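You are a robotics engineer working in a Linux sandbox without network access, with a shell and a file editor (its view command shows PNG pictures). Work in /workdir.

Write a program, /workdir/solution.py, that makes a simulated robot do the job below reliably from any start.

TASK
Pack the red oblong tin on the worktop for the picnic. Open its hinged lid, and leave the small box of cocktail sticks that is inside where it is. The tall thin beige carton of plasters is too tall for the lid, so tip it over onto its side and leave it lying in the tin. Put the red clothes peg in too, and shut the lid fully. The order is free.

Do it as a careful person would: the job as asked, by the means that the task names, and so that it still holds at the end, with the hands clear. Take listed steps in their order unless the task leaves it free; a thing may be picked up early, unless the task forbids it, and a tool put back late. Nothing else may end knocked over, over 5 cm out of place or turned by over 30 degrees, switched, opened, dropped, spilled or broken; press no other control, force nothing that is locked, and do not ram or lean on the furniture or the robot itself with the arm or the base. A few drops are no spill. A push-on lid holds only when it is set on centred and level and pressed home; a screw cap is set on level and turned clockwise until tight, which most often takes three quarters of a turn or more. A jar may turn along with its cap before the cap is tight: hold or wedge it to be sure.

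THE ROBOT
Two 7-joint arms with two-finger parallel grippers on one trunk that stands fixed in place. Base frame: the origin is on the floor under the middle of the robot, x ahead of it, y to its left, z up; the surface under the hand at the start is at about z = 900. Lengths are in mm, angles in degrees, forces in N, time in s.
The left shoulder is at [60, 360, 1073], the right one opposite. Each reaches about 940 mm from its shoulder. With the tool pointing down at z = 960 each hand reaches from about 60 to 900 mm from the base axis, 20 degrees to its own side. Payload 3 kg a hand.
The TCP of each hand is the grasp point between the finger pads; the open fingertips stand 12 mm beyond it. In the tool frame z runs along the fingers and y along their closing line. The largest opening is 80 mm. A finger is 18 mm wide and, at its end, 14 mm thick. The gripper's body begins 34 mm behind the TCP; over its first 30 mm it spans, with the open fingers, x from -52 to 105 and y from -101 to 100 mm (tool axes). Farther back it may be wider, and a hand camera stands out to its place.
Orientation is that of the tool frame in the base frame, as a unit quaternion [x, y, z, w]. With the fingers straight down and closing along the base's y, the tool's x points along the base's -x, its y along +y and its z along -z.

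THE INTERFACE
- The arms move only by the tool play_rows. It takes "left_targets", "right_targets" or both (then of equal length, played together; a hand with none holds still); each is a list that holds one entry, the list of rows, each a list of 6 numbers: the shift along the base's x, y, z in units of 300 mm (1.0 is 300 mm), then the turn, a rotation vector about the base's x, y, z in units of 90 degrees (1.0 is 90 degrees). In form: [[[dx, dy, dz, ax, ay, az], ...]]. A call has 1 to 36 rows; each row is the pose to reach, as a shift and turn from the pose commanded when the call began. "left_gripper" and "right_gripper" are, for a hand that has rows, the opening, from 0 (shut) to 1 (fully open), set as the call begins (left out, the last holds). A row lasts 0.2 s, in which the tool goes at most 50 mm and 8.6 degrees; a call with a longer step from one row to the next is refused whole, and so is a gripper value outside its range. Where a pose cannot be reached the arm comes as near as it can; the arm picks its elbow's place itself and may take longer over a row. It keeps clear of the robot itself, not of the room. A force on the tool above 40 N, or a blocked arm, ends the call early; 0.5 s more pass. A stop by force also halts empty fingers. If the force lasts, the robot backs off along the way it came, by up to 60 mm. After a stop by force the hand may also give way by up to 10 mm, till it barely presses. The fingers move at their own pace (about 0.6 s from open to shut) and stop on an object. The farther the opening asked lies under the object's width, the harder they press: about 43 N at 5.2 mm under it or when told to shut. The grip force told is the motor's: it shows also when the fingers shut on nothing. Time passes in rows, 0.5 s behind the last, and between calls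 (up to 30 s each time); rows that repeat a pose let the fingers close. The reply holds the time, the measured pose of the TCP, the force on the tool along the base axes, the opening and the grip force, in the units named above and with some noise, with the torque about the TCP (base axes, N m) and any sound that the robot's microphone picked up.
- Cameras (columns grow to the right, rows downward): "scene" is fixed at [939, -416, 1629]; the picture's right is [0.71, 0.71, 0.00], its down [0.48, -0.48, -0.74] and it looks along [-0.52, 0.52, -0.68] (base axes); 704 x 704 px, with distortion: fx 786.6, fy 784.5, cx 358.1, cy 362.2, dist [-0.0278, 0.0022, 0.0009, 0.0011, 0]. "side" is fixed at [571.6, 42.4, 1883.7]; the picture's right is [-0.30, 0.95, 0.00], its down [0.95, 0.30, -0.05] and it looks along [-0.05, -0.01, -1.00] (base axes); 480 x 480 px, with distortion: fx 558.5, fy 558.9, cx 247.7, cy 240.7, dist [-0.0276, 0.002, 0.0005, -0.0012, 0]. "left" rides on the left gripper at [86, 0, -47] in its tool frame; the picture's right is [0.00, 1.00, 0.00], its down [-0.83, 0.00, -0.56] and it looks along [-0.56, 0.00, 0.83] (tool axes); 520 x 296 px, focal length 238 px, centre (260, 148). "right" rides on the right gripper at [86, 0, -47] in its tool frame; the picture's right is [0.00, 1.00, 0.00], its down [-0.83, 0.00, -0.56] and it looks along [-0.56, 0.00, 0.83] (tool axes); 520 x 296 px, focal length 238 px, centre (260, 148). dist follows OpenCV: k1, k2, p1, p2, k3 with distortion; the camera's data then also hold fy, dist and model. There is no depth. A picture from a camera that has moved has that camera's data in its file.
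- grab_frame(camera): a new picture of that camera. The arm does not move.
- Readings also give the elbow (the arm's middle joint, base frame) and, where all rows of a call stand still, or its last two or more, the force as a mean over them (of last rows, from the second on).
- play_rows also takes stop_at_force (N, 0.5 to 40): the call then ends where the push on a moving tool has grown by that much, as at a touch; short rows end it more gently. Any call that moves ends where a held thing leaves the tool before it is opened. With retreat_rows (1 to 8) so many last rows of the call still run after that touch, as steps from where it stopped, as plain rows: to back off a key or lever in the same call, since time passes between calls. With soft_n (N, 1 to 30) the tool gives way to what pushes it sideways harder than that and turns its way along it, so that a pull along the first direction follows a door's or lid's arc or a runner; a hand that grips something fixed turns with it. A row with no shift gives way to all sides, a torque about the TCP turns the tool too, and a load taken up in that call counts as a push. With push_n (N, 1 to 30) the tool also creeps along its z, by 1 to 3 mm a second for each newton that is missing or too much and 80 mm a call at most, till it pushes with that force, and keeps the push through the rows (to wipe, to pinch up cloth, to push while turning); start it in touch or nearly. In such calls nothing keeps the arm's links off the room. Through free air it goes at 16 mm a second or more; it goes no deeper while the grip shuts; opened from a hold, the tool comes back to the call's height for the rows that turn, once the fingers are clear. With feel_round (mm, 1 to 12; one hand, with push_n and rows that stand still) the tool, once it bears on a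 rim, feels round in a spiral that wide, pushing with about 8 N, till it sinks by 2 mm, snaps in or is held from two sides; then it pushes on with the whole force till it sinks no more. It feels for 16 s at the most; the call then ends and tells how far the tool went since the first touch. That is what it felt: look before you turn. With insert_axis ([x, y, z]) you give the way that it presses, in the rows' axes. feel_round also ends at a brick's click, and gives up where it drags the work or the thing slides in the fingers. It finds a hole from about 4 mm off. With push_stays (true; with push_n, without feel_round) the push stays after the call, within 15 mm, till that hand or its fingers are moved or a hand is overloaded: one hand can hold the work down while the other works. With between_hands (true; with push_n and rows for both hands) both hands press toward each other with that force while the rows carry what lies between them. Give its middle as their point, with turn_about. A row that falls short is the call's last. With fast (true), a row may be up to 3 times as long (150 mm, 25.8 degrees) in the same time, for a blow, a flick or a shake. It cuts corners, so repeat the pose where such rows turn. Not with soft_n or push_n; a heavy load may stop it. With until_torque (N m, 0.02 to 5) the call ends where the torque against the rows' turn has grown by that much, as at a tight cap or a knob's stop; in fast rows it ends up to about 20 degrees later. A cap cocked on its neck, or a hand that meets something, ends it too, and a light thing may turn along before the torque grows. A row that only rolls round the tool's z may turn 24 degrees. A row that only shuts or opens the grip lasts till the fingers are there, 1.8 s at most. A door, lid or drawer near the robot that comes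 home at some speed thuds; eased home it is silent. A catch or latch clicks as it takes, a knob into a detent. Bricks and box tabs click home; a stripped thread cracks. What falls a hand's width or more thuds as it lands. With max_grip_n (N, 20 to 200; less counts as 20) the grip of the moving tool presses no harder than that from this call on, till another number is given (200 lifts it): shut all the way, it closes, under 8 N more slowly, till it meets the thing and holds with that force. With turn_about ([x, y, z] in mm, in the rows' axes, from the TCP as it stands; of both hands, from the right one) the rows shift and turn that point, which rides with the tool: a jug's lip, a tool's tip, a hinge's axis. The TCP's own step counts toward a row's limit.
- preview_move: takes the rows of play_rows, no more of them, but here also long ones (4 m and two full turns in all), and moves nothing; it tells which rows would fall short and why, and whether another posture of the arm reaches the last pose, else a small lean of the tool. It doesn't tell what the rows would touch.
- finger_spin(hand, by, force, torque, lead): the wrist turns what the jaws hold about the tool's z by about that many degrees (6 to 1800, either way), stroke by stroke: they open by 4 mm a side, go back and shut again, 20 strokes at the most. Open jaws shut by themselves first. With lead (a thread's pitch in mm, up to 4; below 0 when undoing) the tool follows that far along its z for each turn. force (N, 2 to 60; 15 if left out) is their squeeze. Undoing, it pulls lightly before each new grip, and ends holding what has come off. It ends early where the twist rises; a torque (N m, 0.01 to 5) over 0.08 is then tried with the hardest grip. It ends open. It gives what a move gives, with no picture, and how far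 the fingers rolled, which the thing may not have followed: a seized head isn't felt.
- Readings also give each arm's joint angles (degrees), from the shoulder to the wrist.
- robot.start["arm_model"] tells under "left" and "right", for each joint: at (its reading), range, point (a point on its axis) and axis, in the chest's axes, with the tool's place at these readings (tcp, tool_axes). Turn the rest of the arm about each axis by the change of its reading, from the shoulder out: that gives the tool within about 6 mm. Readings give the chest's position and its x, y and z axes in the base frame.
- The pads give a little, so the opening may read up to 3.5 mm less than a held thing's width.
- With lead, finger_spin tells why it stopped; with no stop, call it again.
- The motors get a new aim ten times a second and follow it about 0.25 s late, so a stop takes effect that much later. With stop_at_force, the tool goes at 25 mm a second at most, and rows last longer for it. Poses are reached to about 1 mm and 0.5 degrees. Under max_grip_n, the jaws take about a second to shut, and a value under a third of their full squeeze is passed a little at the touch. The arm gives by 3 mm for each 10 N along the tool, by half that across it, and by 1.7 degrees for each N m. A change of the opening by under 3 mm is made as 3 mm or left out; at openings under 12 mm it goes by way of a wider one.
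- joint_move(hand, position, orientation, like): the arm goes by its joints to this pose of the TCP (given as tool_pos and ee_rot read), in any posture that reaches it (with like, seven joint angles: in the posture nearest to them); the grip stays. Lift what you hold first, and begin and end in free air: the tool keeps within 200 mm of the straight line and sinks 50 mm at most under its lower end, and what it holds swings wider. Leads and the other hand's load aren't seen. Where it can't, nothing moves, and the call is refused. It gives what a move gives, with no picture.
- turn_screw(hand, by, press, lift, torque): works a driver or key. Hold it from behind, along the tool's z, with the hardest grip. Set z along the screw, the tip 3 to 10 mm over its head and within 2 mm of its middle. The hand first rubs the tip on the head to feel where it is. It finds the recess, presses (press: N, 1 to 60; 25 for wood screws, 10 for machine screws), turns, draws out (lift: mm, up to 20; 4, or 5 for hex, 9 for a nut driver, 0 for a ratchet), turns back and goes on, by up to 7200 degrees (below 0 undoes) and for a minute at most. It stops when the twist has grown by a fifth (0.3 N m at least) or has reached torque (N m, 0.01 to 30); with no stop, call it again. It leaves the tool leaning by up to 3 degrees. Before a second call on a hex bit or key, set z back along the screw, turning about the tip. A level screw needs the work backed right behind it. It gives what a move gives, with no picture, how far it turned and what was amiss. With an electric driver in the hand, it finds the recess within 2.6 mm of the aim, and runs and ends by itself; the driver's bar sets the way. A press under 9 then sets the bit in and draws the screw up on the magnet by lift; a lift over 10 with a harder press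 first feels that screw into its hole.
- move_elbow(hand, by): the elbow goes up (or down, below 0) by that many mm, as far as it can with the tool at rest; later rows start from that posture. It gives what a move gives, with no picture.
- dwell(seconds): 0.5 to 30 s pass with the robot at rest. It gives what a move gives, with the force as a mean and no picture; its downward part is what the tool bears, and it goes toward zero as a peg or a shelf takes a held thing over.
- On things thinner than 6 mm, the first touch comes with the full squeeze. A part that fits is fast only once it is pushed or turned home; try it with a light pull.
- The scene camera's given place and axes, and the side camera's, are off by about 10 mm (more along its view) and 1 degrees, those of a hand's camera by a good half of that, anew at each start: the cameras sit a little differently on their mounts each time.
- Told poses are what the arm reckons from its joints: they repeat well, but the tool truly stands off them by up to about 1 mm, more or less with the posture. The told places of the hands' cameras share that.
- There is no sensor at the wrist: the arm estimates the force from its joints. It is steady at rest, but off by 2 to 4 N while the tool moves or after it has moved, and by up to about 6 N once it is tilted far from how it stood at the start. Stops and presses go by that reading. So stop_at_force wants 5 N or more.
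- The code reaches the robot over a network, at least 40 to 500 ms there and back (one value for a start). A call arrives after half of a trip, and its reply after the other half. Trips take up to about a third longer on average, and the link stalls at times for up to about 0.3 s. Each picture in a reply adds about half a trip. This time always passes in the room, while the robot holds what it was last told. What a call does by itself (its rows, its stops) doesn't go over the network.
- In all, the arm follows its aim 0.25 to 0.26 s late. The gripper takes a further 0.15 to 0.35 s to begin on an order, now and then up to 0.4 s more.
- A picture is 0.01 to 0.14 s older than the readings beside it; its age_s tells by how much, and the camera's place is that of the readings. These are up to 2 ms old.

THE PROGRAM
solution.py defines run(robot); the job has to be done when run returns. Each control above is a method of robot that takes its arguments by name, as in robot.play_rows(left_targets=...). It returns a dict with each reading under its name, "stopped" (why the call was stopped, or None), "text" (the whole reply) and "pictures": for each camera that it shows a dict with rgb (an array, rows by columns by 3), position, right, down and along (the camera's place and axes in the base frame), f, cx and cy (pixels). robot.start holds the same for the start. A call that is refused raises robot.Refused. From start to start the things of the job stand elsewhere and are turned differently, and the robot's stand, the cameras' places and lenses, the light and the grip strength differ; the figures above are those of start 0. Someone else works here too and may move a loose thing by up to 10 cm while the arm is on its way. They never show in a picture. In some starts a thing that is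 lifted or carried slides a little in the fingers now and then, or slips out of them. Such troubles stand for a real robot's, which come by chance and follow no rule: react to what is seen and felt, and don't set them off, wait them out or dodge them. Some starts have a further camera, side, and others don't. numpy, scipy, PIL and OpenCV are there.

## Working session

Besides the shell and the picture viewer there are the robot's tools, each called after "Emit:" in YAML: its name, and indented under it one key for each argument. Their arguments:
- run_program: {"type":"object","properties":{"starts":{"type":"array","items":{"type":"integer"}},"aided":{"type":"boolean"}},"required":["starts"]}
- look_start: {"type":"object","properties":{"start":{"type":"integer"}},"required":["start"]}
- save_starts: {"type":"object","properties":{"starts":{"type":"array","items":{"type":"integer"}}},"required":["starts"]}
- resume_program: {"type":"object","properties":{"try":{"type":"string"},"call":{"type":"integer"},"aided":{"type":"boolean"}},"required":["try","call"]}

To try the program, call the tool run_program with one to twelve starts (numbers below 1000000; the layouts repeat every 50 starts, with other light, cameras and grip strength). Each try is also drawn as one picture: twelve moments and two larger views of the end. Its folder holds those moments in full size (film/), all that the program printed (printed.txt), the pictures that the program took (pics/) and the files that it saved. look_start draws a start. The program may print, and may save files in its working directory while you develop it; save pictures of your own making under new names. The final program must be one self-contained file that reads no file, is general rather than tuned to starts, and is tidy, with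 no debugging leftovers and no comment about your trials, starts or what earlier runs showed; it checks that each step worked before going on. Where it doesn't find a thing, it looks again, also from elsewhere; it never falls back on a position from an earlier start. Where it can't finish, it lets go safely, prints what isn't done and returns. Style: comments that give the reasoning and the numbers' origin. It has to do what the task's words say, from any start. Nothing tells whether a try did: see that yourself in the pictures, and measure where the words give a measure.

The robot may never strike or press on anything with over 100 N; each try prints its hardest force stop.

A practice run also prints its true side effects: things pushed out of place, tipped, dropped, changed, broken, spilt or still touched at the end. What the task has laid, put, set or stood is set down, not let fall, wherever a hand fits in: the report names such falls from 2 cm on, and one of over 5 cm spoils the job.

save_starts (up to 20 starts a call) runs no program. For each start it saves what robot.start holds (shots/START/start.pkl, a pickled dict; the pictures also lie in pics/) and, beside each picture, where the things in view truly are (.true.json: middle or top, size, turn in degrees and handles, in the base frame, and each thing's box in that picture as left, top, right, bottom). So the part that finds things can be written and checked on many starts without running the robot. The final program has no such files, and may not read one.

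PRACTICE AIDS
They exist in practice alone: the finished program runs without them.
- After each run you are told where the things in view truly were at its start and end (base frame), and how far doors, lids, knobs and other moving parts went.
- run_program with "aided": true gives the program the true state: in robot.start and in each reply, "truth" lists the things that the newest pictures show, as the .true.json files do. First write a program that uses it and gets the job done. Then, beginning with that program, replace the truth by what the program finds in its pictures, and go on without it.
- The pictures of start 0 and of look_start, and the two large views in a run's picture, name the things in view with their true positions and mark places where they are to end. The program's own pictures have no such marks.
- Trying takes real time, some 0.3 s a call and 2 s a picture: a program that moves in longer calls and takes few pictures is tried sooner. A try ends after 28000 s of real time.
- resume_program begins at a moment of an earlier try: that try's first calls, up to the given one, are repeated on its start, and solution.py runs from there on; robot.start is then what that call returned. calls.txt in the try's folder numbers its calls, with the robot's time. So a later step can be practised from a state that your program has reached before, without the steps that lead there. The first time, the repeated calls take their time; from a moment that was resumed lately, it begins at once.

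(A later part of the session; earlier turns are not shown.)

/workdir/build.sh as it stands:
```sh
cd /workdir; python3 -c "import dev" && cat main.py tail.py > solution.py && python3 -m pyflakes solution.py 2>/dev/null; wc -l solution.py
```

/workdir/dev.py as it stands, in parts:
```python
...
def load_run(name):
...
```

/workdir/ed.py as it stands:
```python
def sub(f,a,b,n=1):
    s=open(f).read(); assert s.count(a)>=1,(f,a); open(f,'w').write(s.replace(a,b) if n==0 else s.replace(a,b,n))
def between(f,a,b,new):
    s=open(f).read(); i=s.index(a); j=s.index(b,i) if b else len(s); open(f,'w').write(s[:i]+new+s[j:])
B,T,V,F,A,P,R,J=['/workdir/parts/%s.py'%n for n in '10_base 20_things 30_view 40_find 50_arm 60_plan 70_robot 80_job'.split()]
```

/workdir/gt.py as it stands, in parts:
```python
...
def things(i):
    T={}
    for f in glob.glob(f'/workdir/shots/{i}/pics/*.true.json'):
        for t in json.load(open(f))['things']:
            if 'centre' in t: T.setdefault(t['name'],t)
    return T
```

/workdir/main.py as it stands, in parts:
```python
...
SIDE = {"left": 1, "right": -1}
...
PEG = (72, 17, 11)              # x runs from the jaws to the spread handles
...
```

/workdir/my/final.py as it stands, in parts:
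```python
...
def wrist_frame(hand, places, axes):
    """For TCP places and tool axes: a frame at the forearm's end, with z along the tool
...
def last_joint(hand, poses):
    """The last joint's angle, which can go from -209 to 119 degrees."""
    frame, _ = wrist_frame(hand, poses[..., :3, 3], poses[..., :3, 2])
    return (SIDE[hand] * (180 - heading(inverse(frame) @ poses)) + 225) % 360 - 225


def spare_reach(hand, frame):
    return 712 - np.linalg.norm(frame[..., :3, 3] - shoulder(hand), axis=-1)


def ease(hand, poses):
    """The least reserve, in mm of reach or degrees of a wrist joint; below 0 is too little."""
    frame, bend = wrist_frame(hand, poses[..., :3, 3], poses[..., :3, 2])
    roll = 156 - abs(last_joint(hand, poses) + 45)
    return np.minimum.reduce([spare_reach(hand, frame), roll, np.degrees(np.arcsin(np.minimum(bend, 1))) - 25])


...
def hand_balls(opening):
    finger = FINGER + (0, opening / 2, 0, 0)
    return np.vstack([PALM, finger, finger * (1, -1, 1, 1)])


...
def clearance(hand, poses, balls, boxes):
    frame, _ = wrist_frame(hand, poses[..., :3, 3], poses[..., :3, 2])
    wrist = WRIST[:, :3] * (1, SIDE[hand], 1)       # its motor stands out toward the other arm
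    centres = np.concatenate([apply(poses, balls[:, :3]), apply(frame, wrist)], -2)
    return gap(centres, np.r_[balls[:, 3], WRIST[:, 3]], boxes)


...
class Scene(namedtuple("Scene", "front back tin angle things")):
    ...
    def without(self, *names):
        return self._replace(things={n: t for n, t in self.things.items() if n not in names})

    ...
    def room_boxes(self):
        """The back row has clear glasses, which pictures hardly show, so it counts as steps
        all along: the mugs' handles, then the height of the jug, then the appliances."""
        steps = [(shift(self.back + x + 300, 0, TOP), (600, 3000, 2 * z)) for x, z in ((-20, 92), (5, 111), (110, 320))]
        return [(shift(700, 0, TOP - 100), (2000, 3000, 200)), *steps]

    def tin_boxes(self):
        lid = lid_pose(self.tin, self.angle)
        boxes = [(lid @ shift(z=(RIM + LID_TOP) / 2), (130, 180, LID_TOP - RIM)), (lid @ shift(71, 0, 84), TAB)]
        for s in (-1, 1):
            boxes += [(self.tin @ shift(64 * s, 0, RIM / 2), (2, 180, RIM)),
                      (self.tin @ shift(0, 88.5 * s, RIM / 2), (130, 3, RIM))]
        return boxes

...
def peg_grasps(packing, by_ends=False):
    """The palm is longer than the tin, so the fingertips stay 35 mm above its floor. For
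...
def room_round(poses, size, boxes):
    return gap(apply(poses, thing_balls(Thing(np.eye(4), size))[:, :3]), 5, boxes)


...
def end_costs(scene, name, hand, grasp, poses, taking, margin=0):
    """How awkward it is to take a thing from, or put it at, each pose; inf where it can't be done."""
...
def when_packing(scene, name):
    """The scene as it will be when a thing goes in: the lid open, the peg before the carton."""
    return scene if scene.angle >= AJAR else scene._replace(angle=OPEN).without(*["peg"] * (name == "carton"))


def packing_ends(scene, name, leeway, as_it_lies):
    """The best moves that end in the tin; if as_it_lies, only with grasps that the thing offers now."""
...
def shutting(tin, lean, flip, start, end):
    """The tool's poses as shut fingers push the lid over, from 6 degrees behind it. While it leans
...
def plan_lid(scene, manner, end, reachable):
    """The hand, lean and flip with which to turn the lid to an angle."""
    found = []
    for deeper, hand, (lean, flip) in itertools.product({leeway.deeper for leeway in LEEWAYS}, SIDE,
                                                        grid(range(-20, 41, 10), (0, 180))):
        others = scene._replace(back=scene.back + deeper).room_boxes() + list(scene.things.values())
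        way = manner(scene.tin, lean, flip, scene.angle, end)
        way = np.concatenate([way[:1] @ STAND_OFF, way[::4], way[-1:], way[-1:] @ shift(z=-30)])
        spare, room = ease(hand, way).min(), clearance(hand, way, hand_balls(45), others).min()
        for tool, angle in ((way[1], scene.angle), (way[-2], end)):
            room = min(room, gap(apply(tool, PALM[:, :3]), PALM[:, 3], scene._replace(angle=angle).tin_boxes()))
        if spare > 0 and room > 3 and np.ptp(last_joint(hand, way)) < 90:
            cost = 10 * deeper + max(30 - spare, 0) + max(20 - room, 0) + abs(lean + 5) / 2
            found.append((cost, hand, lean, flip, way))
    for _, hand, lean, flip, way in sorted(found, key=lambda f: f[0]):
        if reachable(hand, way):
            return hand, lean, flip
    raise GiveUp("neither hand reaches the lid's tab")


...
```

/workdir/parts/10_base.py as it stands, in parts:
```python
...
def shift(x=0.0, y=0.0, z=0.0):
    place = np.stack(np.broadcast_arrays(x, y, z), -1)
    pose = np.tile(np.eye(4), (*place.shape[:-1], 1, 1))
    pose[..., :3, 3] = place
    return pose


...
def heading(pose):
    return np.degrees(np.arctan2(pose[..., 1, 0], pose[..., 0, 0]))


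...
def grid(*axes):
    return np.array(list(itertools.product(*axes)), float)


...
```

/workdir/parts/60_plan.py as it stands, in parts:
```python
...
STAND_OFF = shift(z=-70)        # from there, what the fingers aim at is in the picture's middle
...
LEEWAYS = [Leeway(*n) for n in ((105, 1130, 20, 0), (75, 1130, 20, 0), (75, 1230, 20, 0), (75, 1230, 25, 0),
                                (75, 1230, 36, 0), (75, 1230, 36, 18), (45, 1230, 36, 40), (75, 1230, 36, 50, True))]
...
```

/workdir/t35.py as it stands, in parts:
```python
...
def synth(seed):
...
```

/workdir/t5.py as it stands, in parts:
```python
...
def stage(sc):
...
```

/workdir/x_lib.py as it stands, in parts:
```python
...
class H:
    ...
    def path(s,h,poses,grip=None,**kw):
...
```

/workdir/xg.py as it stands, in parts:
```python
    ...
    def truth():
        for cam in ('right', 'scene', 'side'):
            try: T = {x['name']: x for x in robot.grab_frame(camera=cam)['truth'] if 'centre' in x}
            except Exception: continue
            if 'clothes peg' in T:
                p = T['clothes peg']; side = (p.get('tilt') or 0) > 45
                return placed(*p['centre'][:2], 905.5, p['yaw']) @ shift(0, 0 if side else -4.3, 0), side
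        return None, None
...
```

```bash
cd /workdir && cat > t36.py <<'EOF'
from t35 import *
sc=synth(104); sc,o=stage(sc); sc=sc._replace(angle=105.).without('carton','peg')
for hand in SIDE:
  for lean,flip in grid(range(-30,61,10),(0,180)):
    others=sc._replace(back=sc.back+50).room_boxes()
    way=shutting(sc.tin,lean,flip,105,0)
    way=np.concatenate([way[:1]@STAND_OFF,way[::4],way[-1:],way[-1:]@shift(z=-30)])
    fr,bend=wrist_frame(hand,way[:,:3,3],way[:,:3,2])
    if ease(hand,way).min()>-25: print(hand,lean,flip,'reach',spare_reach(hand,fr).min().round(),'bend',np.degrees(np.arcsin(bend)).min().round(),'j7',last_joint(hand,way)[[0,-1]].round(),'room',clearance(hand,way,hand_balls(45),others).min().round(), ease(hand,way).round()[:5])
EOF
python3 t36.py
```

```text
left 40.0 0.0 reach -21.0 bend 79.0 j7 [-98. -78.] room 90.0 [-21. -12. -10.  -7.  -4.]
left 40.0 180.0 reach -21.0 bend 79.0 j7 [ 82. 102.] room 66.0 [-21. -12. -10.  -7.  -4.]
left 50.0 0.0 reach -8.0 bend 82.0 j7 [-94. -73.] room 90.0 [-8. -3. -1.  1.  3.]
left 50.0 180.0 reach -8.0 bend 82.0 j7 [ 86. 107.] room 47.0 [-8. -3. -1.  1.  3.]
left 60.0 0.0 reach 3.0 bend 81.0 j7 [-90. -70.] room 80.0 [3. 5. 6. 7. 8.]
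left 60.0 180.0 reach 3.0 bend 81.0 j7 [ 90. 110.] room 29.0 [3. 5. 6. 7. 8.]
right 20.0 0.0 reach -1.0 bend 35.0 j7 [-201. -217.] room 90.0 [-1. -0. -2. -4. -5.]
right 20.0 180.0 reach -1.0 bend 35.0 j7 [-21. -37.] room 90.0 [-1. -0. 22. 36. 32.]
right 30.0 0.0 reach 30.0 bend 25.0 j7 [-207.  126.] room 90.0 [ -6.  -5.  -8. -10. -13.]
right 30.0 180.0 reach 30.0 bend 25.0 j7 [-27. -54.] room 85.0 [30. 27. 24. 21. 18.]
right 40.0 0.0 reach 55.0 bend 20.0 j7 [-217.   93.] room 90.0 [-16. -15. -18. -22. -22.]
right 40.0 180.0 reach 55.0 bend 20.0 j7 [-37. -87.] room 66.0 [14. 12. 10.  8.  6.]
right 50.0 0.0 reach 68.0 bend 22.0 j7 [121.  56.] room 90.0 [-10. -13.  -8.  -3.  -2.]
right 50.0 180.0 reach 68.0 bend 22.0 j7 [ -59. -124.] room 47.0 [ 2.  0. -0. -1. -2.]
right 60.0 0.0 reach 58.0 bend 20.0 j7 [83. 34.] room 80.0 [-3. -5. -4. -3. -2.]
right 60.0 180.0 reach 58.0 bend 20.0 j7 [ -97. -146.] room 29.0 [-3. -5. -4. -3. -2.]
```

```bash
cd /workdir && python3 - <<'EOF'
from ed import *
sub(P,'grid(range(-20, 41, 10), (0, 180))','grid(range(-20, 41, 5), (0, 180))')
EOF
sh build.sh; python3 t35.py 104; sleep 200; cat my/y0.txt my/y1.txt | wc -l; sort -n my/y0.txt my/y1.txt | grep -E "FAIL|none"; pgrep -f t35
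```

```text
1519 solution.py
104 d50 (710 -80 -135) cl0 r5/180 r20/180 r25/180 | Pr19@18 Cl0d22@-36 17s
149
104 d50 (710 -80 -135) cl0 r0/180 r20/180 LIDFAILS | Pr19@18 Cl0d22@-36 12s
133 d50 (684 -131 27) cl10 peg-none r0/0 r0/0 r0/0 | Cr5d19@-36 FAILS 58s
10252
10256
```

Emit:
run_program:
  starts: [201,206,207,208,209,210,211,212,213,214,215,216]
  aided: true

```text
start 201: the program ran to its end; ended at 486 s after 180 calls; force stops 0; side effects: none; picture: runs/026_start201/film.png
truly, at the start (base frame, mm): crackers tin lid middle [702.0, 23.0, 985.0], turned to -0.0 degrees (shut 0.0, open 105.0); fabric plasters box middle [697.0, 380.0, 955.0], turned -98.0 degrees; clothes peg middle [740.0, -244.0, 905.0], turned 20.0 degrees; crackers tin middle [703.0, 23.0, 940.0], turned -85.0 degrees; clothes peg jaw middle [741.0, -252.0, 905.0], turned to -0.0 degrees (shut 0.0, open 17.0)
truly, at the end (base frame, mm): crackers tin lid middle [701.0, 23.0, 985.0], turned to -0.0 degrees (shut 0.0, open 105.0); fabric plasters box middle [699.0, 57.0, 939.0], turned 54.0 degrees; clothes peg middle [691.0, 5.0, 909.0], turned 9.0 degrees; crackers tin middle [701.0, 23.0, 940.0], turned -85.0 degrees
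truly, parts that move: crackers tin lid turns from 0 (shut) to 105 (open) degrees: -0 at the start, -0 to 104.9 on the way, -0 at the end; clothes peg jaw turns from 0 (shut) to 17 (open) degrees: -0 at the start, -0 to -0 on the way, -0 at the end; coffee mill crank turns from 0 (shut) to 360 (open) degrees: 0 at the start, 0 to 0 on the way, 0 at the end; coffee mill drawer slides from 0 (shut) to 75 (open) mm: -0 at the start, -0 to -0 on the way, -0 at the end; egg boiler switch turns from 0 (shut) to 30 (open) degrees: -0 at the start, -0 to -0 on the way, -0 at the end; linen top drawer slides from 0 (shut) to 380 (open) mm: 0 at the start, 0 to 0 on the way, 0 at the end; baking drawer slides from 0 (shut) to 380 (open) mm: 0 at the start, 0 to 0 on the way, 0 at the end; milk frother button slides from 0 (shut) to 3 (open) mm: -0 at the start, -0 to -0 on the way, -0 at the end
Looking again: the left hand met something or lost what it held.

start 206: the program ran to its end; ended at 372 s after 160 calls; force stops 0; side effects: none; picture: runs/026_start206/film.png
truly, at the start (base frame, mm): crackers tin lid middle [707.0, 174.0, 985.0], turned to -0.0 degrees (shut 0.0, open 105.0); fabric plasters box middle [670.0, 381.0, 955.0], turned 44.0 degrees; clothes peg middle [710.0, -153.0, 905.0], turned -157.0 degrees; crackers tin middle [707.0, 175.0, 940.0], turned 6.0 degrees
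truly, at the end (base frame, mm): crackers tin lid middle [703.0, 169.0, 985.0], turned to -0.0 degrees (shut 0.0, open 105.0); fabric plasters box middle [670.0, 167.0, 939.0], turned 107.0 degrees; clothes peg middle [718.0, 163.0, 909.0], turned 97.0 degrees; crackers tin middle [703.0, 169.0, 940.0], turned 4.0 degrees
truly, parts that move: crackers tin lid turns from 0 (shut) to 105 (open) degrees: -0 at the start, -0 to 105 on the way, -0 at the end; clothes peg jaw turns from 0 (shut) to 17 (open) degrees: -0 at the start, -0 to -0 on the way, -0 at the end; linen top drawer slides from 0 (shut) to 380 (open) mm: 0 at the start, 0 to 0 on the way, 0 at the end; baking drawer slides from 0 (shut) to 380 (open) mm: 0 at the start, 0 to 0 on the way, 0 at the end; milk frother button slides from 0 (shut) to 3 (open) mm: -0 at the start, -0 to -0 on the way, -0 at the end; coffee mill drawer slides from 0 (shut) to 75 (open) mm: -0 at the start, -0 to -0 on the way, -0 at the end; tub drawer slides from 0 (shut) to 380 (open) mm: 0 at the start, 0 to 0 on the way, 0 at the end; egg boiler switch turns from 0 (shut) to 30 (open) degrees: -0 at the start, -0 to -0 on the way, -0 at the end

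start 207: the program ran to its end; ended at 494 s after 218 calls; force stops 0; side effects: none; picture: runs/026_start207/film.png
truly, at the start (base frame, mm): crackers tin lid middle [656.0, -19.0, 985.0], turned to -0.0 degrees (shut 0.0, open 105.0); fabric plasters box middle [694.0, 260.0, 955.0], turned -172.0 degrees; clothes peg middle [780.0, -189.0, 905.0], turned -70.0 degrees; crackers tin middle [656.0, -20.0, 940.0], turned 167.0 degrees; clothes peg jaw middle [772.0, -192.0, 905.0], turned to -0.0 degrees (shut 0.0, open 17.0); yellow mug middle [876.0, 408.0, 948.0], turned 150.0 degrees; milk jug middle [890.0, 202.0, 955.0], turned 130.0 degrees
truly, at the end (base frame, mm): crackers tin lid middle [656.0, -15.0, 985.0], turned to -0.0 degrees (shut 0.0, open 105.0); fabric plasters box middle [692.0, -22.0, 939.0], turned -83.0 degrees; crackers tin top [656.0, -15.0, 904.0], turned 167.0 degrees; clothes peg middle [634.0, -8.0, 909.0], turned 79.0 degrees; crackers tin middle [656.0, -15.0, 940.0], turned 167.0 degrees
truly, parts that move: crackers tin lid turns from 0 (shut) to 105 (open) degrees: -0 at the start, -0 to 104 on the way, -0 at the end; clothes peg jaw turns from 0 (shut) to 17 (open) degrees: -0 at the start, -0 to -0 on the way, -0 at the end; linen top drawer slides from 0 (shut) to 380 (open) mm: 0 at the start, 0 to 0 on the way, 0 at the end; baking drawer slides from 0 (shut) to 380 (open) mm: 0 at the start, 0 to 0 on the way, 0 at the end; coffee mill drawer slides from 0 (shut) to 75 (open) mm: -0 at the start, -0 to -0 on the way, -0 at the end; tub drawer slides from 0 (shut) to 380 (open) mm: 0 at the start, 0 to 0 on the way, 0 at the end; milk frother button slides from 0 (shut) to 3 (open)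 mm: -0 at the start, -0 to -0 on the way, -0 at the end
Looking again: the peg isn't in the fingers as it should be.

start 208: the program ran to its end; ended at 337 s after 143 calls; force stops 0; side effects: none; picture: runs/026_start208/film.png
truly, at the start (base frame, mm): crackers tin lid middle [627.0, 70.0, 985.0], turned to -0.0 degrees (shut 0.0, open 105.0); fabric plasters box middle [675.0, 474.0, 955.0], turned -83.0 degrees; clothes peg middle [728.0, -306.0, 905.0], turned 88.0 degrees; crackers tin middle [628.0, 70.0, 940.0], turned -56.0 degrees; milk jug middle [840.0, 252.0, 955.0], turned 130.0 degrees
truly, at the end (base frame, mm): crackers tin lid middle [625.0, 69.0, 985.0], turned to -0.0 degrees (shut 0.0, open 105.0); fabric plasters box middle [603.0, 101.0, 939.0], turned -107.0 degrees; clothes peg middle [625.0, 51.0, 909.0], turned 37.0 degrees; crackers tin middle [625.0, 70.0, 940.0], turned -56.0 degrees
truly, parts that move: crackers tin lid turns from 0 (shut) to 105 (open) degrees: -0 at the start, -0 to 105 on the way, -0 at the end; coffee mill crank turns from 0 (shut) to 360 (open) degrees: 0 at the start, 0 to 0 on the way, 0 at the end; coffee mill drawer slides from 0 (shut) to 75 (open) mm: -0 at the start, -0 to -0 on the way, -0 at the end; clothes peg jaw turns from 0 (shut) to 17 (open) degrees: -0 at the start, -0 to -0 on the way, -0 at the end; egg boiler switch turns from 0 (shut) to 30 (open) degrees: -0 at the start, -0 to -0 on the way, -0 at the end; baking drawer slides from 0 (shut) to 380 (open) mm: 0 at the start, 0 to 0 on the way, 0 at the end; milk frother button slides from 0 (shut) to 3 (open) mm: -0 at the start, -0 to -0 on the way, -0 at the end; frother whisk turns from 0 (shut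) to 360 (open) degrees: -0 at the start, -0 to -0 on the way, -0 at the end
Looking again: the peg isn't where it was.

start 209: the program ran to its end; ended at 367 s after 144 calls; force stops 0; side effects: none; picture: runs/026_start209/film.png
truly, at the start (base frame, mm): crackers tin lid middle [563.0, -197.0, 985.0], turned to -0.0 degrees (shut 0.0, open 105.0); fabric plasters box middle [687.0, 196.0, 955.0], turned -63.0 degrees; clothes peg middle [575.0, -425.0, 905.0], turned 75.0 degrees; crackers tin middle [562.0, -197.0, 940.0], turned 84.0 degrees; clothes peg jaw middle [583.0, -428.0, 905.0], turned to -0.0 degrees (shut 0.0, open 17.0)
truly, at the end (base frame, mm): crackers tin lid middle [566.0, -197.0, 985.0], turned to -0.0 degrees (shut 0.0, open 105.0); fabric plasters box middle [561.0, -232.0, 939.0], turned -160.0 degrees; clothes peg middle [573.0, -176.0, 909.0], turned -4.0 degrees; crackers tin middle [565.0, -197.0, 940.0], turned 83.0 degrees
truly, parts that move: crackers tin lid turns from 0 (shut) to 105 (open) degrees: -0 at the start, -0 to 105 on the way, -0 at the end; clothes peg jaw turns from 0 (shut) to 17 (open) degrees: -0 at the start, -0 to -0 on the way, -0 at the end; coffee mill crank turns from 0 (shut) to 360 (open) degrees: 0 at the start, 0 to 0 on the way, 0 at the end; coffee mill drawer slides from 0 (shut) to 75 (open) mm: -0 at the start, -0 to -0 on the way, -0 at the end; egg boiler switch turns from 0 (shut) to 30 (open) degrees: -0 at the start, -0 to -0 on the way, -0 at the end; baking drawer slides from 0 (shut) to 380 (open) mm: 0 at the start, 0 to 0 on the way, 0 at the end; linen top drawer slides from 0 (shut) to 380 (open) mm: 0 at the start, 0 to 0 on the way, 0 at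 the end; milk frother button slides from 0 (shut) to 3 (open) mm: -0 at the start, -0 to -0 on the way, -0 at the end

start 210: the program ran to its end; ended at 342 s after 138 calls; force stops 0; side effects: clothes peg was let fall 3 cm into its place; picture: runs/026_start210/film.png
truly, at the start (base frame, mm): crackers tin lid middle [683.0, -53.0, 985.0], turned to -0.0 degrees (shut 0.0, open 105.0); fabric plasters box middle [573.0, 234.0, 955.0], turned -129.0 degrees; clothes peg middle [543.0, -160.0, 905.0], turned 142.0 degrees; crackers tin middle [682.0, -53.0, 940.0], turned 105.0 degrees; clothes peg jaw middle [549.0, -153.0, 905.0], turned to -0.0 degrees (shut 0.0, open 17.0)
truly, at the end (base frame, mm): crackers tin lid middle [688.0, -53.0, 985.0], turned to -0.0 degrees (shut 0.0, open 105.0); fabric plasters box middle [682.0, -28.0, 939.0], turned 58.0 degrees; crackers tin top [687.0, -53.0, 904.0], turned 104.0 degrees; clothes peg middle [717.0, -80.0, 909.0], turned -166.0 degrees; crackers tin middle [687.0, -53.0, 940.0], turned 104.0 degrees
truly, parts that move: crackers tin lid turns from 0 (shut) to 105 (open) degrees: -0 at the start, -0 to 104.3 on the way, -0 at the end; clothes peg jaw turns from 0 (shut) to 17 (open) degrees: -0 at the start, -0 to -0 on the way, -0 at the end; coffee mill drawer slides from 0 (shut) to 75 (open) mm: -0 at the start, -0 to -0 on the way, -0 at the end; egg boiler switch turns from 0 (shut) to 30 (open) degrees: -0 at the start, -0 to -0 on the way, -0 at the end; linen top drawer slides from 0 (shut) to 380 (open) mm: 0 at the start, 0 to 0 on the way, 0 at the end; baking drawer slides from 0 (shut) to 380 (open) mm: 0 at the start, 0 to 0 on the way, 0 at the end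; tub drawer slides from 0 (shut) to 380 (open) mm: 0 at the start, 0 to 0 on the way, 0 at the end; linen second drawer slides from 0 (shut) to 380 (open) mm: 0 at the start, 0 to 0 on the way, 0 at the end

start 211: the program ran to its end; ended at 340 s after 145 calls; force stops 0; side effects: none; picture: runs/026_start211/film.png
truly, at the start (base frame, mm): crackers tin lid middle [598.0, 67.0, 985.0], turned to -0.0 degrees (shut 0.0, open 105.0); fabric plasters box middle [728.0, 255.0, 955.0], turned 72.0 degrees; clothes peg middle [605.0, -121.0, 905.0], turned -157.0 degrees; crackers tin middle [597.0, 67.0, 940.0], turned 97.0 degrees; milk jug middle [840.0, 252.0, 955.0], turned 130.0 degrees; clothes peg jaw middle [602.0, -113.0, 905.0], turned to -0.0 degrees (shut 0.0, open 17.0)
truly, at the end (base frame, mm): crackers tin lid middle [604.0, 68.0, 985.0], turned to -0.0 degrees (shut 0.0, open 105.0); fabric plasters box middle [608.0, 33.0, 939.0], turned -130.0 degrees; crackers tin top [604.0, 68.0, 904.0], turned 97.0 degrees; clothes peg middle [616.0, 88.0, 909.0], turned 11.0 degrees; crackers tin middle [604.0, 68.0, 940.0], turned 97.0 degrees
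truly, parts that move: crackers tin lid turns from 0 (shut) to 105 (open) degrees: -0 at the start, -0 to 104.6 on the way, -0 at the end; clothes peg jaw turns from 0 (shut) to 17 (open) degrees: -0 at the start, -0 to -0 on the way, -0 at the end; coffee mill crank turns from 0 (shut) to 360 (open) degrees: 0 at the start, 0 to 0 on the way, 0 at the end; coffee mill drawer slides from 0 (shut) to 75 (open) mm: -0 at the start, -0 to -0 on the way, -0 at the end; egg boiler switch turns from 0 (shut) to 30 (open) degrees: -0 at the start, -0 to -0 on the way, -0 at the end; milk frother button slides from 0 (shut) to 3 (open) mm: -0 at the start, -0 to -0 on the way, -0 at the end; linen top drawer slides from 0 (shut) to 380 (open) mm: 0 at the start, 0 to 0 on the way, 0 at the end; linen second drawer slides from 0 (shut) to 380 (open) mm: 0 at the start, 0 to 0 on the way, 0 at the end

start 212: the program ran to its end; ended at 318 s after 143 calls; force stops 0; side effects: none; picture: runs/026_start212/film.png
truly, at the start (base frame, mm): crackers tin lid middle [575.0, 58.0, 985.0], turned to -0.0 degrees (shut 0.0, open 105.0); fabric plasters box middle [677.0, 399.0, 955.0], turned -92.0 degrees; clothes peg middle [581.0, -122.0, 905.0], turned 142.0 degrees; crackers tin middle [576.0, 58.0, 940.0], turned -86.0 degrees; clothes peg jaw middle [587.0, -115.0, 905.0], turned to -0.0 degrees (shut 0.0, open 17.0)
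truly, at the end (base frame, mm): crackers tin lid middle [571.0, 58.0, 985.0], turned to -0.0 degrees (shut 0.0, open 105.0); fabric plasters box middle [569.0, 93.0, 939.0], turned -128.0 degrees; clothes peg middle [558.0, 37.0, 909.0], turned 4.0 degrees; crackers tin middle [572.0, 58.0, 940.0], turned -86.0 degrees
truly, parts that move: crackers tin lid turns from 0 (shut) to 105 (open) degrees: -0 at the start, -0 to 105 on the way, -0 at the end; clothes peg jaw turns from 0 (shut) to 17 (open) degrees: -0 at the start, -0 to -0 on the way, -0 at the end; linen top drawer slides from 0 (shut) to 380 (open) mm: 0 at the start, 0 to 0 on the way, 0 at the end; coffee mill drawer slides from 0 (shut) to 75 (open) mm: -0 at the start, -0 to -0 on the way, -0 at the end; egg boiler switch turns from 0 (shut) to 30 (open) degrees: -0 at the start, -0 to -0 on the way, -0 at the end; baking drawer slides from 0 (shut) to 380 (open) mm: 0 at the start, 0 to 0 on the way, 0 at the end; linen second drawer slides from 0 (shut) to 380 (open) mm: 0 at the start, 0 to 0 on the way, 0 at the end

start 213: the program ran to its end; ended at 337 s after 143 calls; force stops 0; side effects: none; picture: runs/026_start213/film.png
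truly, at the start (base frame, mm): crackers tin lid middle [592.0, -261.0, 985.0], turned to -0.0 degrees (shut 0.0, open 105.0); fabric plasters box middle [595.0, 370.0, 955.0], turned -5.0 degrees; clothes peg middle [636.0, -470.0, 905.0], turned -146.0 degrees; crackers tin middle [593.0, -261.0, 940.0], turned -98.0 degrees
truly, at the end (base frame, mm): crackers tin lid middle [588.0, -261.0, 985.0], turned to -0.0 degrees (shut 0.0, open 105.0); fabric plasters box middle [594.0, -226.0, 939.0], turned -157.0 degrees; clothes peg middle [573.0, -279.0, 909.0], turned -4.0 degrees; crackers tin middle [589.0, -261.0, 940.0], turned -98.0 degrees; clothes peg jaw middle [572.0, -287.0, 909.0], turned to -0.0 degrees (shut 0.0, open 17.0)
truly, parts that move: crackers tin lid turns from 0 (shut) to 105 (open) degrees: -0 at the start, -0 to 104.9 on the way, -0 at the end; clothes peg jaw turns from 0 (shut) to 17 (open) degrees: -0 at the start, -0 to -0 on the way, -0 at the end; egg boiler switch turns from 0 (shut) to 30 (open) degrees: -0 at the start, -0 to -0 on the way, -0 at the end; baking drawer slides from 0 (shut) to 380 (open) mm: 0 at the start, 0 to 0 on the way, 0 at the end; milk frother button slides from 0 (shut) to 3 (open) mm: -0 at the start, -0 to -0 on the way, -0 at the end; linen top drawer slides from 0 (shut) to 380 (open) mm: 0 at the start, 0 to 0 on the way, 0 at the end; coffee mill drawer slides from 0 (shut) to 75 (open) mm: -0 at the start, -0 to -0 on the way, -0 at the end; linen second drawer slides from 0 (shut) to 380 (open) mm: 0 at the start, 0 to 0 on the way, 0 at the end

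start 214: the program ran to its end; ended at 328 s after 122 calls; force stops 0; side effects: none; picture: runs/026_start214/film.png
truly, at the start (base frame, mm): crackers tin lid middle [628.0, 34.0, 985.0], turned to -0.0 degrees (shut 0.0, open 105.0); fabric plasters box middle [741.0, 413.0, 955.0], turned 124.0 degrees; clothes peg middle [695.0, -216.0, 905.0], turned 55.0 degrees; crackers tin middle [627.0, 34.0, 940.0], turned 126.0 degrees
truly, at the end (base frame, mm): crackers tin lid middle [629.0, 36.0, 985.0], turned to -0.0 degrees (shut 0.0, open 105.0); fabric plasters box middle [649.0, 6.0, 939.0], turned 74.0 degrees; clothes peg middle [621.0, 54.0, 909.0], turned 43.0 degrees; crackers tin middle [629.0, 36.0, 940.0], turned 126.0 degrees
truly, parts that move: crackers tin lid turns from 0 (shut) to 105 (open) degrees: -0 at the start, -0 to 105 on the way, -0 at the end; clothes peg jaw turns from 0 (shut) to 17 (open) degrees: -0 at the start, -0 to -0 on the way, -0 at the end; linen top drawer slides from 0 (shut) to 380 (open) mm: 0 at the start, 0 to 0 on the way, 0 at the end; baking drawer slides from 0 (shut) to 380 (open) mm: 0 at the start, 0 to 0 on the way, 0 at the end; milk frother button slides from 0 (shut) to 3 (open) mm: -0 at the start, -0 to -0 on the way, -0 at the end; coffee mill drawer slides from 0 (shut) to 75 (open) mm: -0 at the start, -0 to -0 on the way, -0 at the end; coffee mill crank turns from 0 (shut) to 360 (open) degrees: 0 at the start, 0 to 0 on the way, 0 at the end; tub drawer slides from 0 (shut) to 380 (open) mm: 0 at the start, 0 to 0 on the way, 0 at the end

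start 215: the program ran to its end; ended at 375 s after 144 calls; force stops 0; side effects: clothes peg was let fall 2 cm into its place; picture: runs/026_start215/film.png
truly, at the start (base frame, mm): crackers tin lid middle [614.0, -119.0, 985.0], turned to -0.0 degrees (shut 0.0, open 105.0); fabric plasters box middle [546.0, 379.0, 955.0], turned -123.0 degrees; clothes peg middle [734.0, -402.0, 905.0], turned 49.0 degrees; crackers tin middle [614.0, -118.0, 940.0], turned 5.0 degrees
truly, at the end (base frame, mm): crackers tin lid middle [614.0, -121.0, 985.0], turned to -0.0 degrees (shut 0.0, open 105.0); fabric plasters box middle [578.0, -124.0, 939.0], turned -54.0 degrees; clothes peg middle [635.0, -131.0, 909.0], turned 100.0 degrees; crackers tin middle [614.0, -121.0, 940.0], turned 5.0 degrees
truly, parts that move: crackers tin lid turns from 0 (shut) to 105 (open) degrees: -0 at the start, -0 to 104.9 on the way, -0 at the end; coffee mill crank turns from 0 (shut) to 360 (open) degrees: 0 at the start, 0 to 0 on the way, 0 at the end; coffee mill drawer slides from 0 (shut) to 75 (open) mm: -0 at the start, -0 to -0 on the way, -0 at the end; clothes peg jaw turns from 0 (shut) to 17 (open) degrees: -0 at the start, -0 to -0 on the way, -0 at the end; egg boiler switch turns from 0 (shut) to 30 (open) degrees: -0 at the start, -0 to -0 on the way, -0 at the end; tub drawer slides from 0 (shut) to 380 (open) mm: 0 at the start, 0 to 0 on the way, 0 at the end; linen top drawer slides from 0 (shut) to 380 (open) mm: 0 at the start, 0 to 0 on the way, 0 at the end; baking drawer slides from 0 (shut) to 380 (open) mm: 0 at the start, 0 to 0 on the way, 0 at the end

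start 216: the program ran to its end; ended at 1004 s after 424 calls; force stops 0; side effects: none; picture: runs/026_start216/film.png
truly, at the start (base frame, mm): crackers tin lid middle [682.0, -40.0, 985.0], turned to -0.0 degrees (shut 0.0, open 105.0); fabric plasters box middle [704.0, 130.0, 955.0], turned 96.0 degrees; clothes peg middle [697.0, -217.0, 905.0], turned 179.0 degrees; crackers tin middle [682.0, -39.0, 940.0], turned -32.0 degrees; clothes peg jaw middle [698.0, -209.0, 905.0], turned to -0.0 degrees (shut 0.0, open 17.0)
truly, at the end (base frame, mm): crackers tin lid middle [680.0, -42.0, 985.0], turned to -0.0 degrees (shut 0.0, open 105.0); fabric plasters box middle [649.0, -22.0, 939.0], turned 87.0 degrees; clothes peg middle [693.0, -56.0, 909.0], turned -119.0 degrees; crackers tin middle [680.0, -41.0, 940.0], turned -33.0 degrees
truly, parts that move: crackers tin lid turns from 0 (shut) to 105 (open) degrees: -0 at the start, -0 to 104.9 on the way, -0 at the end; clothes peg jaw turns from 0 (shut) to 17 (open) degrees: -0 at the start, -0 to -0 on the way, -0 at the end; linen top drawer slides from 0 (shut) to 380 (open) mm: 0 at the start, 0 to 0 on the way, 0 at the end; linen second drawer slides from 0 (shut) to 380 (open) mm: 0 at the start, 0 to 0 on the way, 0 at the end; tub drawer slides from 0 (shut) to 380 (open) mm: 0 at the start, 0 to 0 on the way, 0 at the end; coffee mill crank turns from 0 (shut) to 360 (open) degrees: 0 at the start, 0 to 0 on the way, 0 at the end; coffee mill drawer slides from 0 (shut) to 75 (open) mm: -0 at the start, -0 to -0 on the way, -0 at the end; citrus press lever turns from -75 (shut) to 0 (open) degrees: -75 at the start, -75 to -75 on the way, -75 at the end
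Looking again: the right hand met something or lost what it held.
Looking again: the right hand met something or lost what it held.
Looking again: the right hand met something or lost what it held.
Looking again: the right hand met something or lost what it held.
Looking again: the carton isn't in the fingers as it should be.
```

```bash
cd /workdir; sort -n my/y0.txt my/y1.txt | wc -l; sort -n my/y0.txt my/y1.txt | grep -E "FAIL|none"; grep -E "move|MISHAP|call|width|put short" runs/026_start216/log.txt | cut -c1-200; python3 t18.py 026 2>&1 | tail -30 | cut -c1-220
```

```text
160
104 d50 (710 -80 -135) cl0 r0/180 r20/180 LIDFAILS | Pr19@18 Cl0d22@-36 12s
133 d50 (684 -131 27) cl10 peg-none r0/0 r0/0 r0/0 | Cr5d19@-36 FAILS 58s
   33 v7 move carton right (710.0 -360.0 935.0|128.6 p90.0) 10.00 (673.0 -344.7 955.0|-22.5 p-75.0)
   76 v9 width 24.30 25
   78 v10 width 24.30 25
   78 v10 call 30 STOP {}
   82 v10 MISHAP the right hand met something or lost what it held
  117 v18 move carton left (635.0 -360.0 935.0|-22.5 p-90.0) 0.00 (598.0 -344.7 955.0|157.5 p45.0)
  167 v20 width 24.30 25
  169 v21 width 24.30 25
  180 v22 width 24.30 25
  182 v22 put short 1.04 None
  196 v23 move carton right (665.0 -360.0 935.0|-22.5 p-0.0) 0.00 (665.0 -360.0 955.0|157.5 p0.0)
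  208 v25 width 24.30 25
  210 v26 width 24.30 25
  213 v27 width 24.30 25
  215 v27 put short 0.83 None
  221 v28 move peg right (665.0 -200.0 905.5|112.5 p-0.0) 26.00 (667.3 -205.5 915.6|112.5 p-20.0)
  236 v30 width 12.30 12
  237 v31 width 12.30 12
  241 v32 width 12.30 12
  243 v32 put short 1.01 None
  295 v36 move peg right (691.0 -57.3 928.2|-122.9 p33.0) 0 (701.3 -41.3 952.1|-122.9 p7.0)
  308 v38 width 10.10 10
  310 v39 width 10.10 10
  320 v40 width 10.10 10
  326 v40 put short 0.64 None
  337 v41 move carton right (650.0 -21.1 939.0|56.8 p-0.0) 0.00 (650.0 -21.1 952.0|-123.2 p0.0)
  350 v43 width 24.30 25
  352 v44 width 24.30 25
  352 v44 call 166 STOP {}
  356 v44 MISHAP the right hand met something or lost what it held
  442 v53 move carton right (710.0 -240.0 955.0|90.0 p-90.0) 10.00 (710.0 -246.5 995.0|90.0 p-75.0)
  454 v55 width 68.40 70
  455 v56 width 68.40 70
  465 v57 width 68.40 70
  466 v57 put short 0.54 None
  481 v58 move carton left (710.0 -240.0 935.0|0.0 p-90.0) 0.00 (670.0 -240.0 955.0|180.0 p45.0)
  497 v60 width 24.30 25
  499 v61 width 24.30 25
  512 v62 width 24.30 25
  514 v62 put short 0.92 None
  530 v63 move carton right (649.1 -22.0 939.0|56.7 p-0.0) 0.00 (649.1 -22.0 952.0|-123.3 p0.0)
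  544 v65 width 24.30 25
  544 v65 call 246 STOP {}
  548 v66 width 24.30 25
  548 v66 call 249 STOP {}
  552 v66 MISHAP the right hand met something or lost what it held
  638 v75 move carton right (710.0 -240.0 955.0|90.0 p-90.0) 10.00 (710.0 -246.5 995.0|90.0 p-75.0)
  650 v77 width 68.50 70
  651 v78 width 68.50 70
  651 v78 call 284 STOP {}
  655 v78 MISHAP the right hand met something or lost what it held
  743 v87 move carton right (710.0 -240.0 955.0|90.0 p-90.0) 10.00 (710.0 -246.5 995.0|90.0 p-75.0)
  754 v89 width 68.50 70
  754 v89 call 318 STOP {}
  758 v90 width 0.00 70
  761 v90 MISHAP the carton isn't in the fingers as it should be
  847 v99 move carton right (710.0 -240.0 955.0|90.0 p-90.0) 10.00 (710.0 -246.5 995.0|90.0 p-75.0)
  859 v101 width 68.40 70
  862 v102 width 68.40 70
  872 v103 width 68.40 70
  874 v103 put short 0.74 None
  890 v104 move carton left (710.0 -240.0 935.0|0.0 p-90.0) 0.00 (670.0 -240.0 955.0|180.0 p45.0)
  907 v106 width 24.30 25
  909 v107 width 24.30 25
  922 v108 width 24.30 25
  924 v108 put short 0.67 None
  938 v109 move carton right (649.0 -22.6 939.0|56.9 p-0.0) 0.00 (649.0 -22.6 952.0|-123.2 p0.0)
  950 v111 width 24.30 25
  952 v112 width 24.30 25
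  958 v113 width 24.30 25
  964 v113 put short 0.48 None
  992 v115 call 420  {'heard': 'click'}
  997 v115 call 421 STOP {}
026_start201 5 carries
   #4 fabric  t5.3 d109 at [ 673.  188. 1044.] edge 161 moved [5. 3.] = 5 z935
026_start216 14 carries
   #1 fabric  t3.9 d96 at [ 699.  124. 1050.] edge 139 moved [ 11. -25.] = 27 z955
   #6 fabric  t3.3 d123 at [ 665. -359. 1058.] edge 105 moved [25. 45.] = 51 z912
   #9 fabric  t5.8 d120 at [ 710. -239. 1055.] edge 150 moved [  1. -50.] = 50 z912
   #10 fabric  t3.7 d113 at [ 711. -291. 1026.] edge 151 moved [-5.  3.] = 6 z912
   #11 fabric  t2.2 d19 at [ 708. -288.  932.] edge 148 moved [-4.  1.] = 4 z912
60
```

```bash
cd /workdir && cat > t37.py <<'EOF'
from t35 import *
sc=synth(133); p=sc.things['peg'].pose
print(p[:3,3],heading(p),room_round(p[None],PEG,sc.tin_boxes()),sc.back)
for lw in LEEWAYS:
    s=sc._replace(back=sc.back+lw.deeper)
    takes=[g for g in peg_grasps(False,lw.by_ends) for h in SIDE if end_costs(s,'peg',h,g,p[None],True)[0]<np.inf]
    print(lw,len(takes),len(packing_ends(when_packing(s,'peg'),'peg',lw,False)))
EOF
python3 t37.py; grep -E "move|put short|inside|heard" runs/026_start215/log.txt | cut -c1-170; python3 - <<'EOF'
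import sys; sys.path.insert(0,'/workdir')
from dev import *
V,C=load_run('026_start215')
for i,v in enumerate(V):
    t=v.truth.get('clothes peg')
    if t and v.where[-2:]!=['survey','look']: print(i,v.call,v.where[-2],t['centre'],t['yaw'],t.get('tilt'))
EOF
```

```text
[ 778.18 -241.09  905.5 ] 38.52707085465155 [36.59] 850
Leeway(edge=105, height=1130, fall=20, deeper=0, by_ends=False) 0 2
Leeway(edge=75, height=1130, fall=20, deeper=0, by_ends=False) 0 2
Leeway(edge=75, height=1230, fall=20, deeper=0, by_ends=False) 0 2
Leeway(edge=75, height=1230, fall=25, deeper=0, by_ends=False) 0 4
Leeway(edge=75, height=1230, fall=36, deeper=0, by_ends=False) 0 4
Leeway(edge=75, height=1230, fall=36, deeper=18, by_ends=False) 0 4
Leeway(edge=45, height=1230, fall=36, deeper=40, by_ends=False) 0 4
Leeway(edge=75, height=1230, fall=36, deeper=50, by_ends=True) 0 4
  122 v11 move carton right (623.0 -280.0 935.0|-141.4 p90.0) 5.00 (607.7 -317.0 955.0|67.5 p-60.0)
  161 v15 put short 0.52 None
  168 v16 move peg right (713.0 -400.0 905.5|45.0 p-0.0) 26.00 (708.8 -404.2 915.6|-135.0 p20.0)
  200 v20 put short 1.07 None
  253 v24 inside sticks (678.5 -114.9 916.5|94.0 p-0.0)h25 0.59 (0.5 65.0 16.5|179.1 p-0.0)
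  253 v24 move peg right (632.3 -126.5 928.2|94.9 p33.0) 0 (634.0 -145.5 952.1|-85.1 p-7.0)
  287 v28 put short 0.50 None
  296 v29 inside peg (639.5 -130.9 909.5|99.9 p-0.0)h11 0.71 (13.6 24.1 9.5|-175.4 p-0.0)
  296 v29 move carton right (578.3 -122.9 939.0|-84.8 p-0.0) 0.00 (578.3 -122.9 952.0|-84.8 p-0.0)
  328 v33 put short 0.52 None
  339 v34 inside carton (574.0 -123.8 939.0|99.9 p-0.0)h70 0.61 (1.1 -38.4 39.0|-174.8 p-0.0)
  361 v35 call 140  {'heard': 'click'}
8 22 look_at [734.0, -402.0, 905.0] 49.0 0
9 24 look_at [734.0, -402.0, 905.0] 49.0 0
10 26 look_at [734.0, -402.0, 905.0] 49.0 0
11 29 look_at [734.0, -402.0, 905.0] 49.0 0
12 35 take [734.0, -402.0, 905.0] 49.0 0
13 39 take [734.0, -402.0, 905.0] 49.0 0
14 41 put [734.0, -402.0, 905.0] 49.0 0
15 46 put [734.0, -402.0, 905.0] 49.0 0
16 50 transfer [734.0, -402.0, 905.0] 49.0 0
17 56 take [734.0, -402.0, 905.0] 49.0 0
18 60 take [739.0, -402.0, 906.0] 13.0 0
19 62 put [738.0, -404.0, 924.0] 14.0 0
20 66 put [710.0, -397.0, 930.0] 45.0 0
21 70 transfer [710.0, -397.0, 905.0] 45.0 0
22 75 approach_lid [710.0, -397.0, 905.0] 45.0 0
23 85 approach_lid [710.0, -397.0, 905.0] 45.0 0
24 91 look_at [710.0, -397.0, 905.0] 45.0 0
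25 95 take [710.0, -397.0, 905.0] 45.0 0
26 99 take [710.0, -397.0, 906.0] 46.0 1
27 101 put [710.0, -397.0, 926.0] 46.0 1
28 104 put [627.0, -129.0, 1030.0] 97.0 33
29 111 look_at [635.0, -131.0, 909.0] 100.0 0
30 115 take [635.0, -131.0, 909.0] 100.0 0
31 119 take [635.0, -131.0, 909.0] 100.0 0
32 121 put [635.0, -131.0, 909.0] 100.0 0
33 125 put [635.0, -131.0, 909.0] 100.0 0
34 132 look_at [635.0, -131.0, 909.0] 100.0 0
35 136 approach_lid [635.0, -131.0, 909.0] 100.0 0
```

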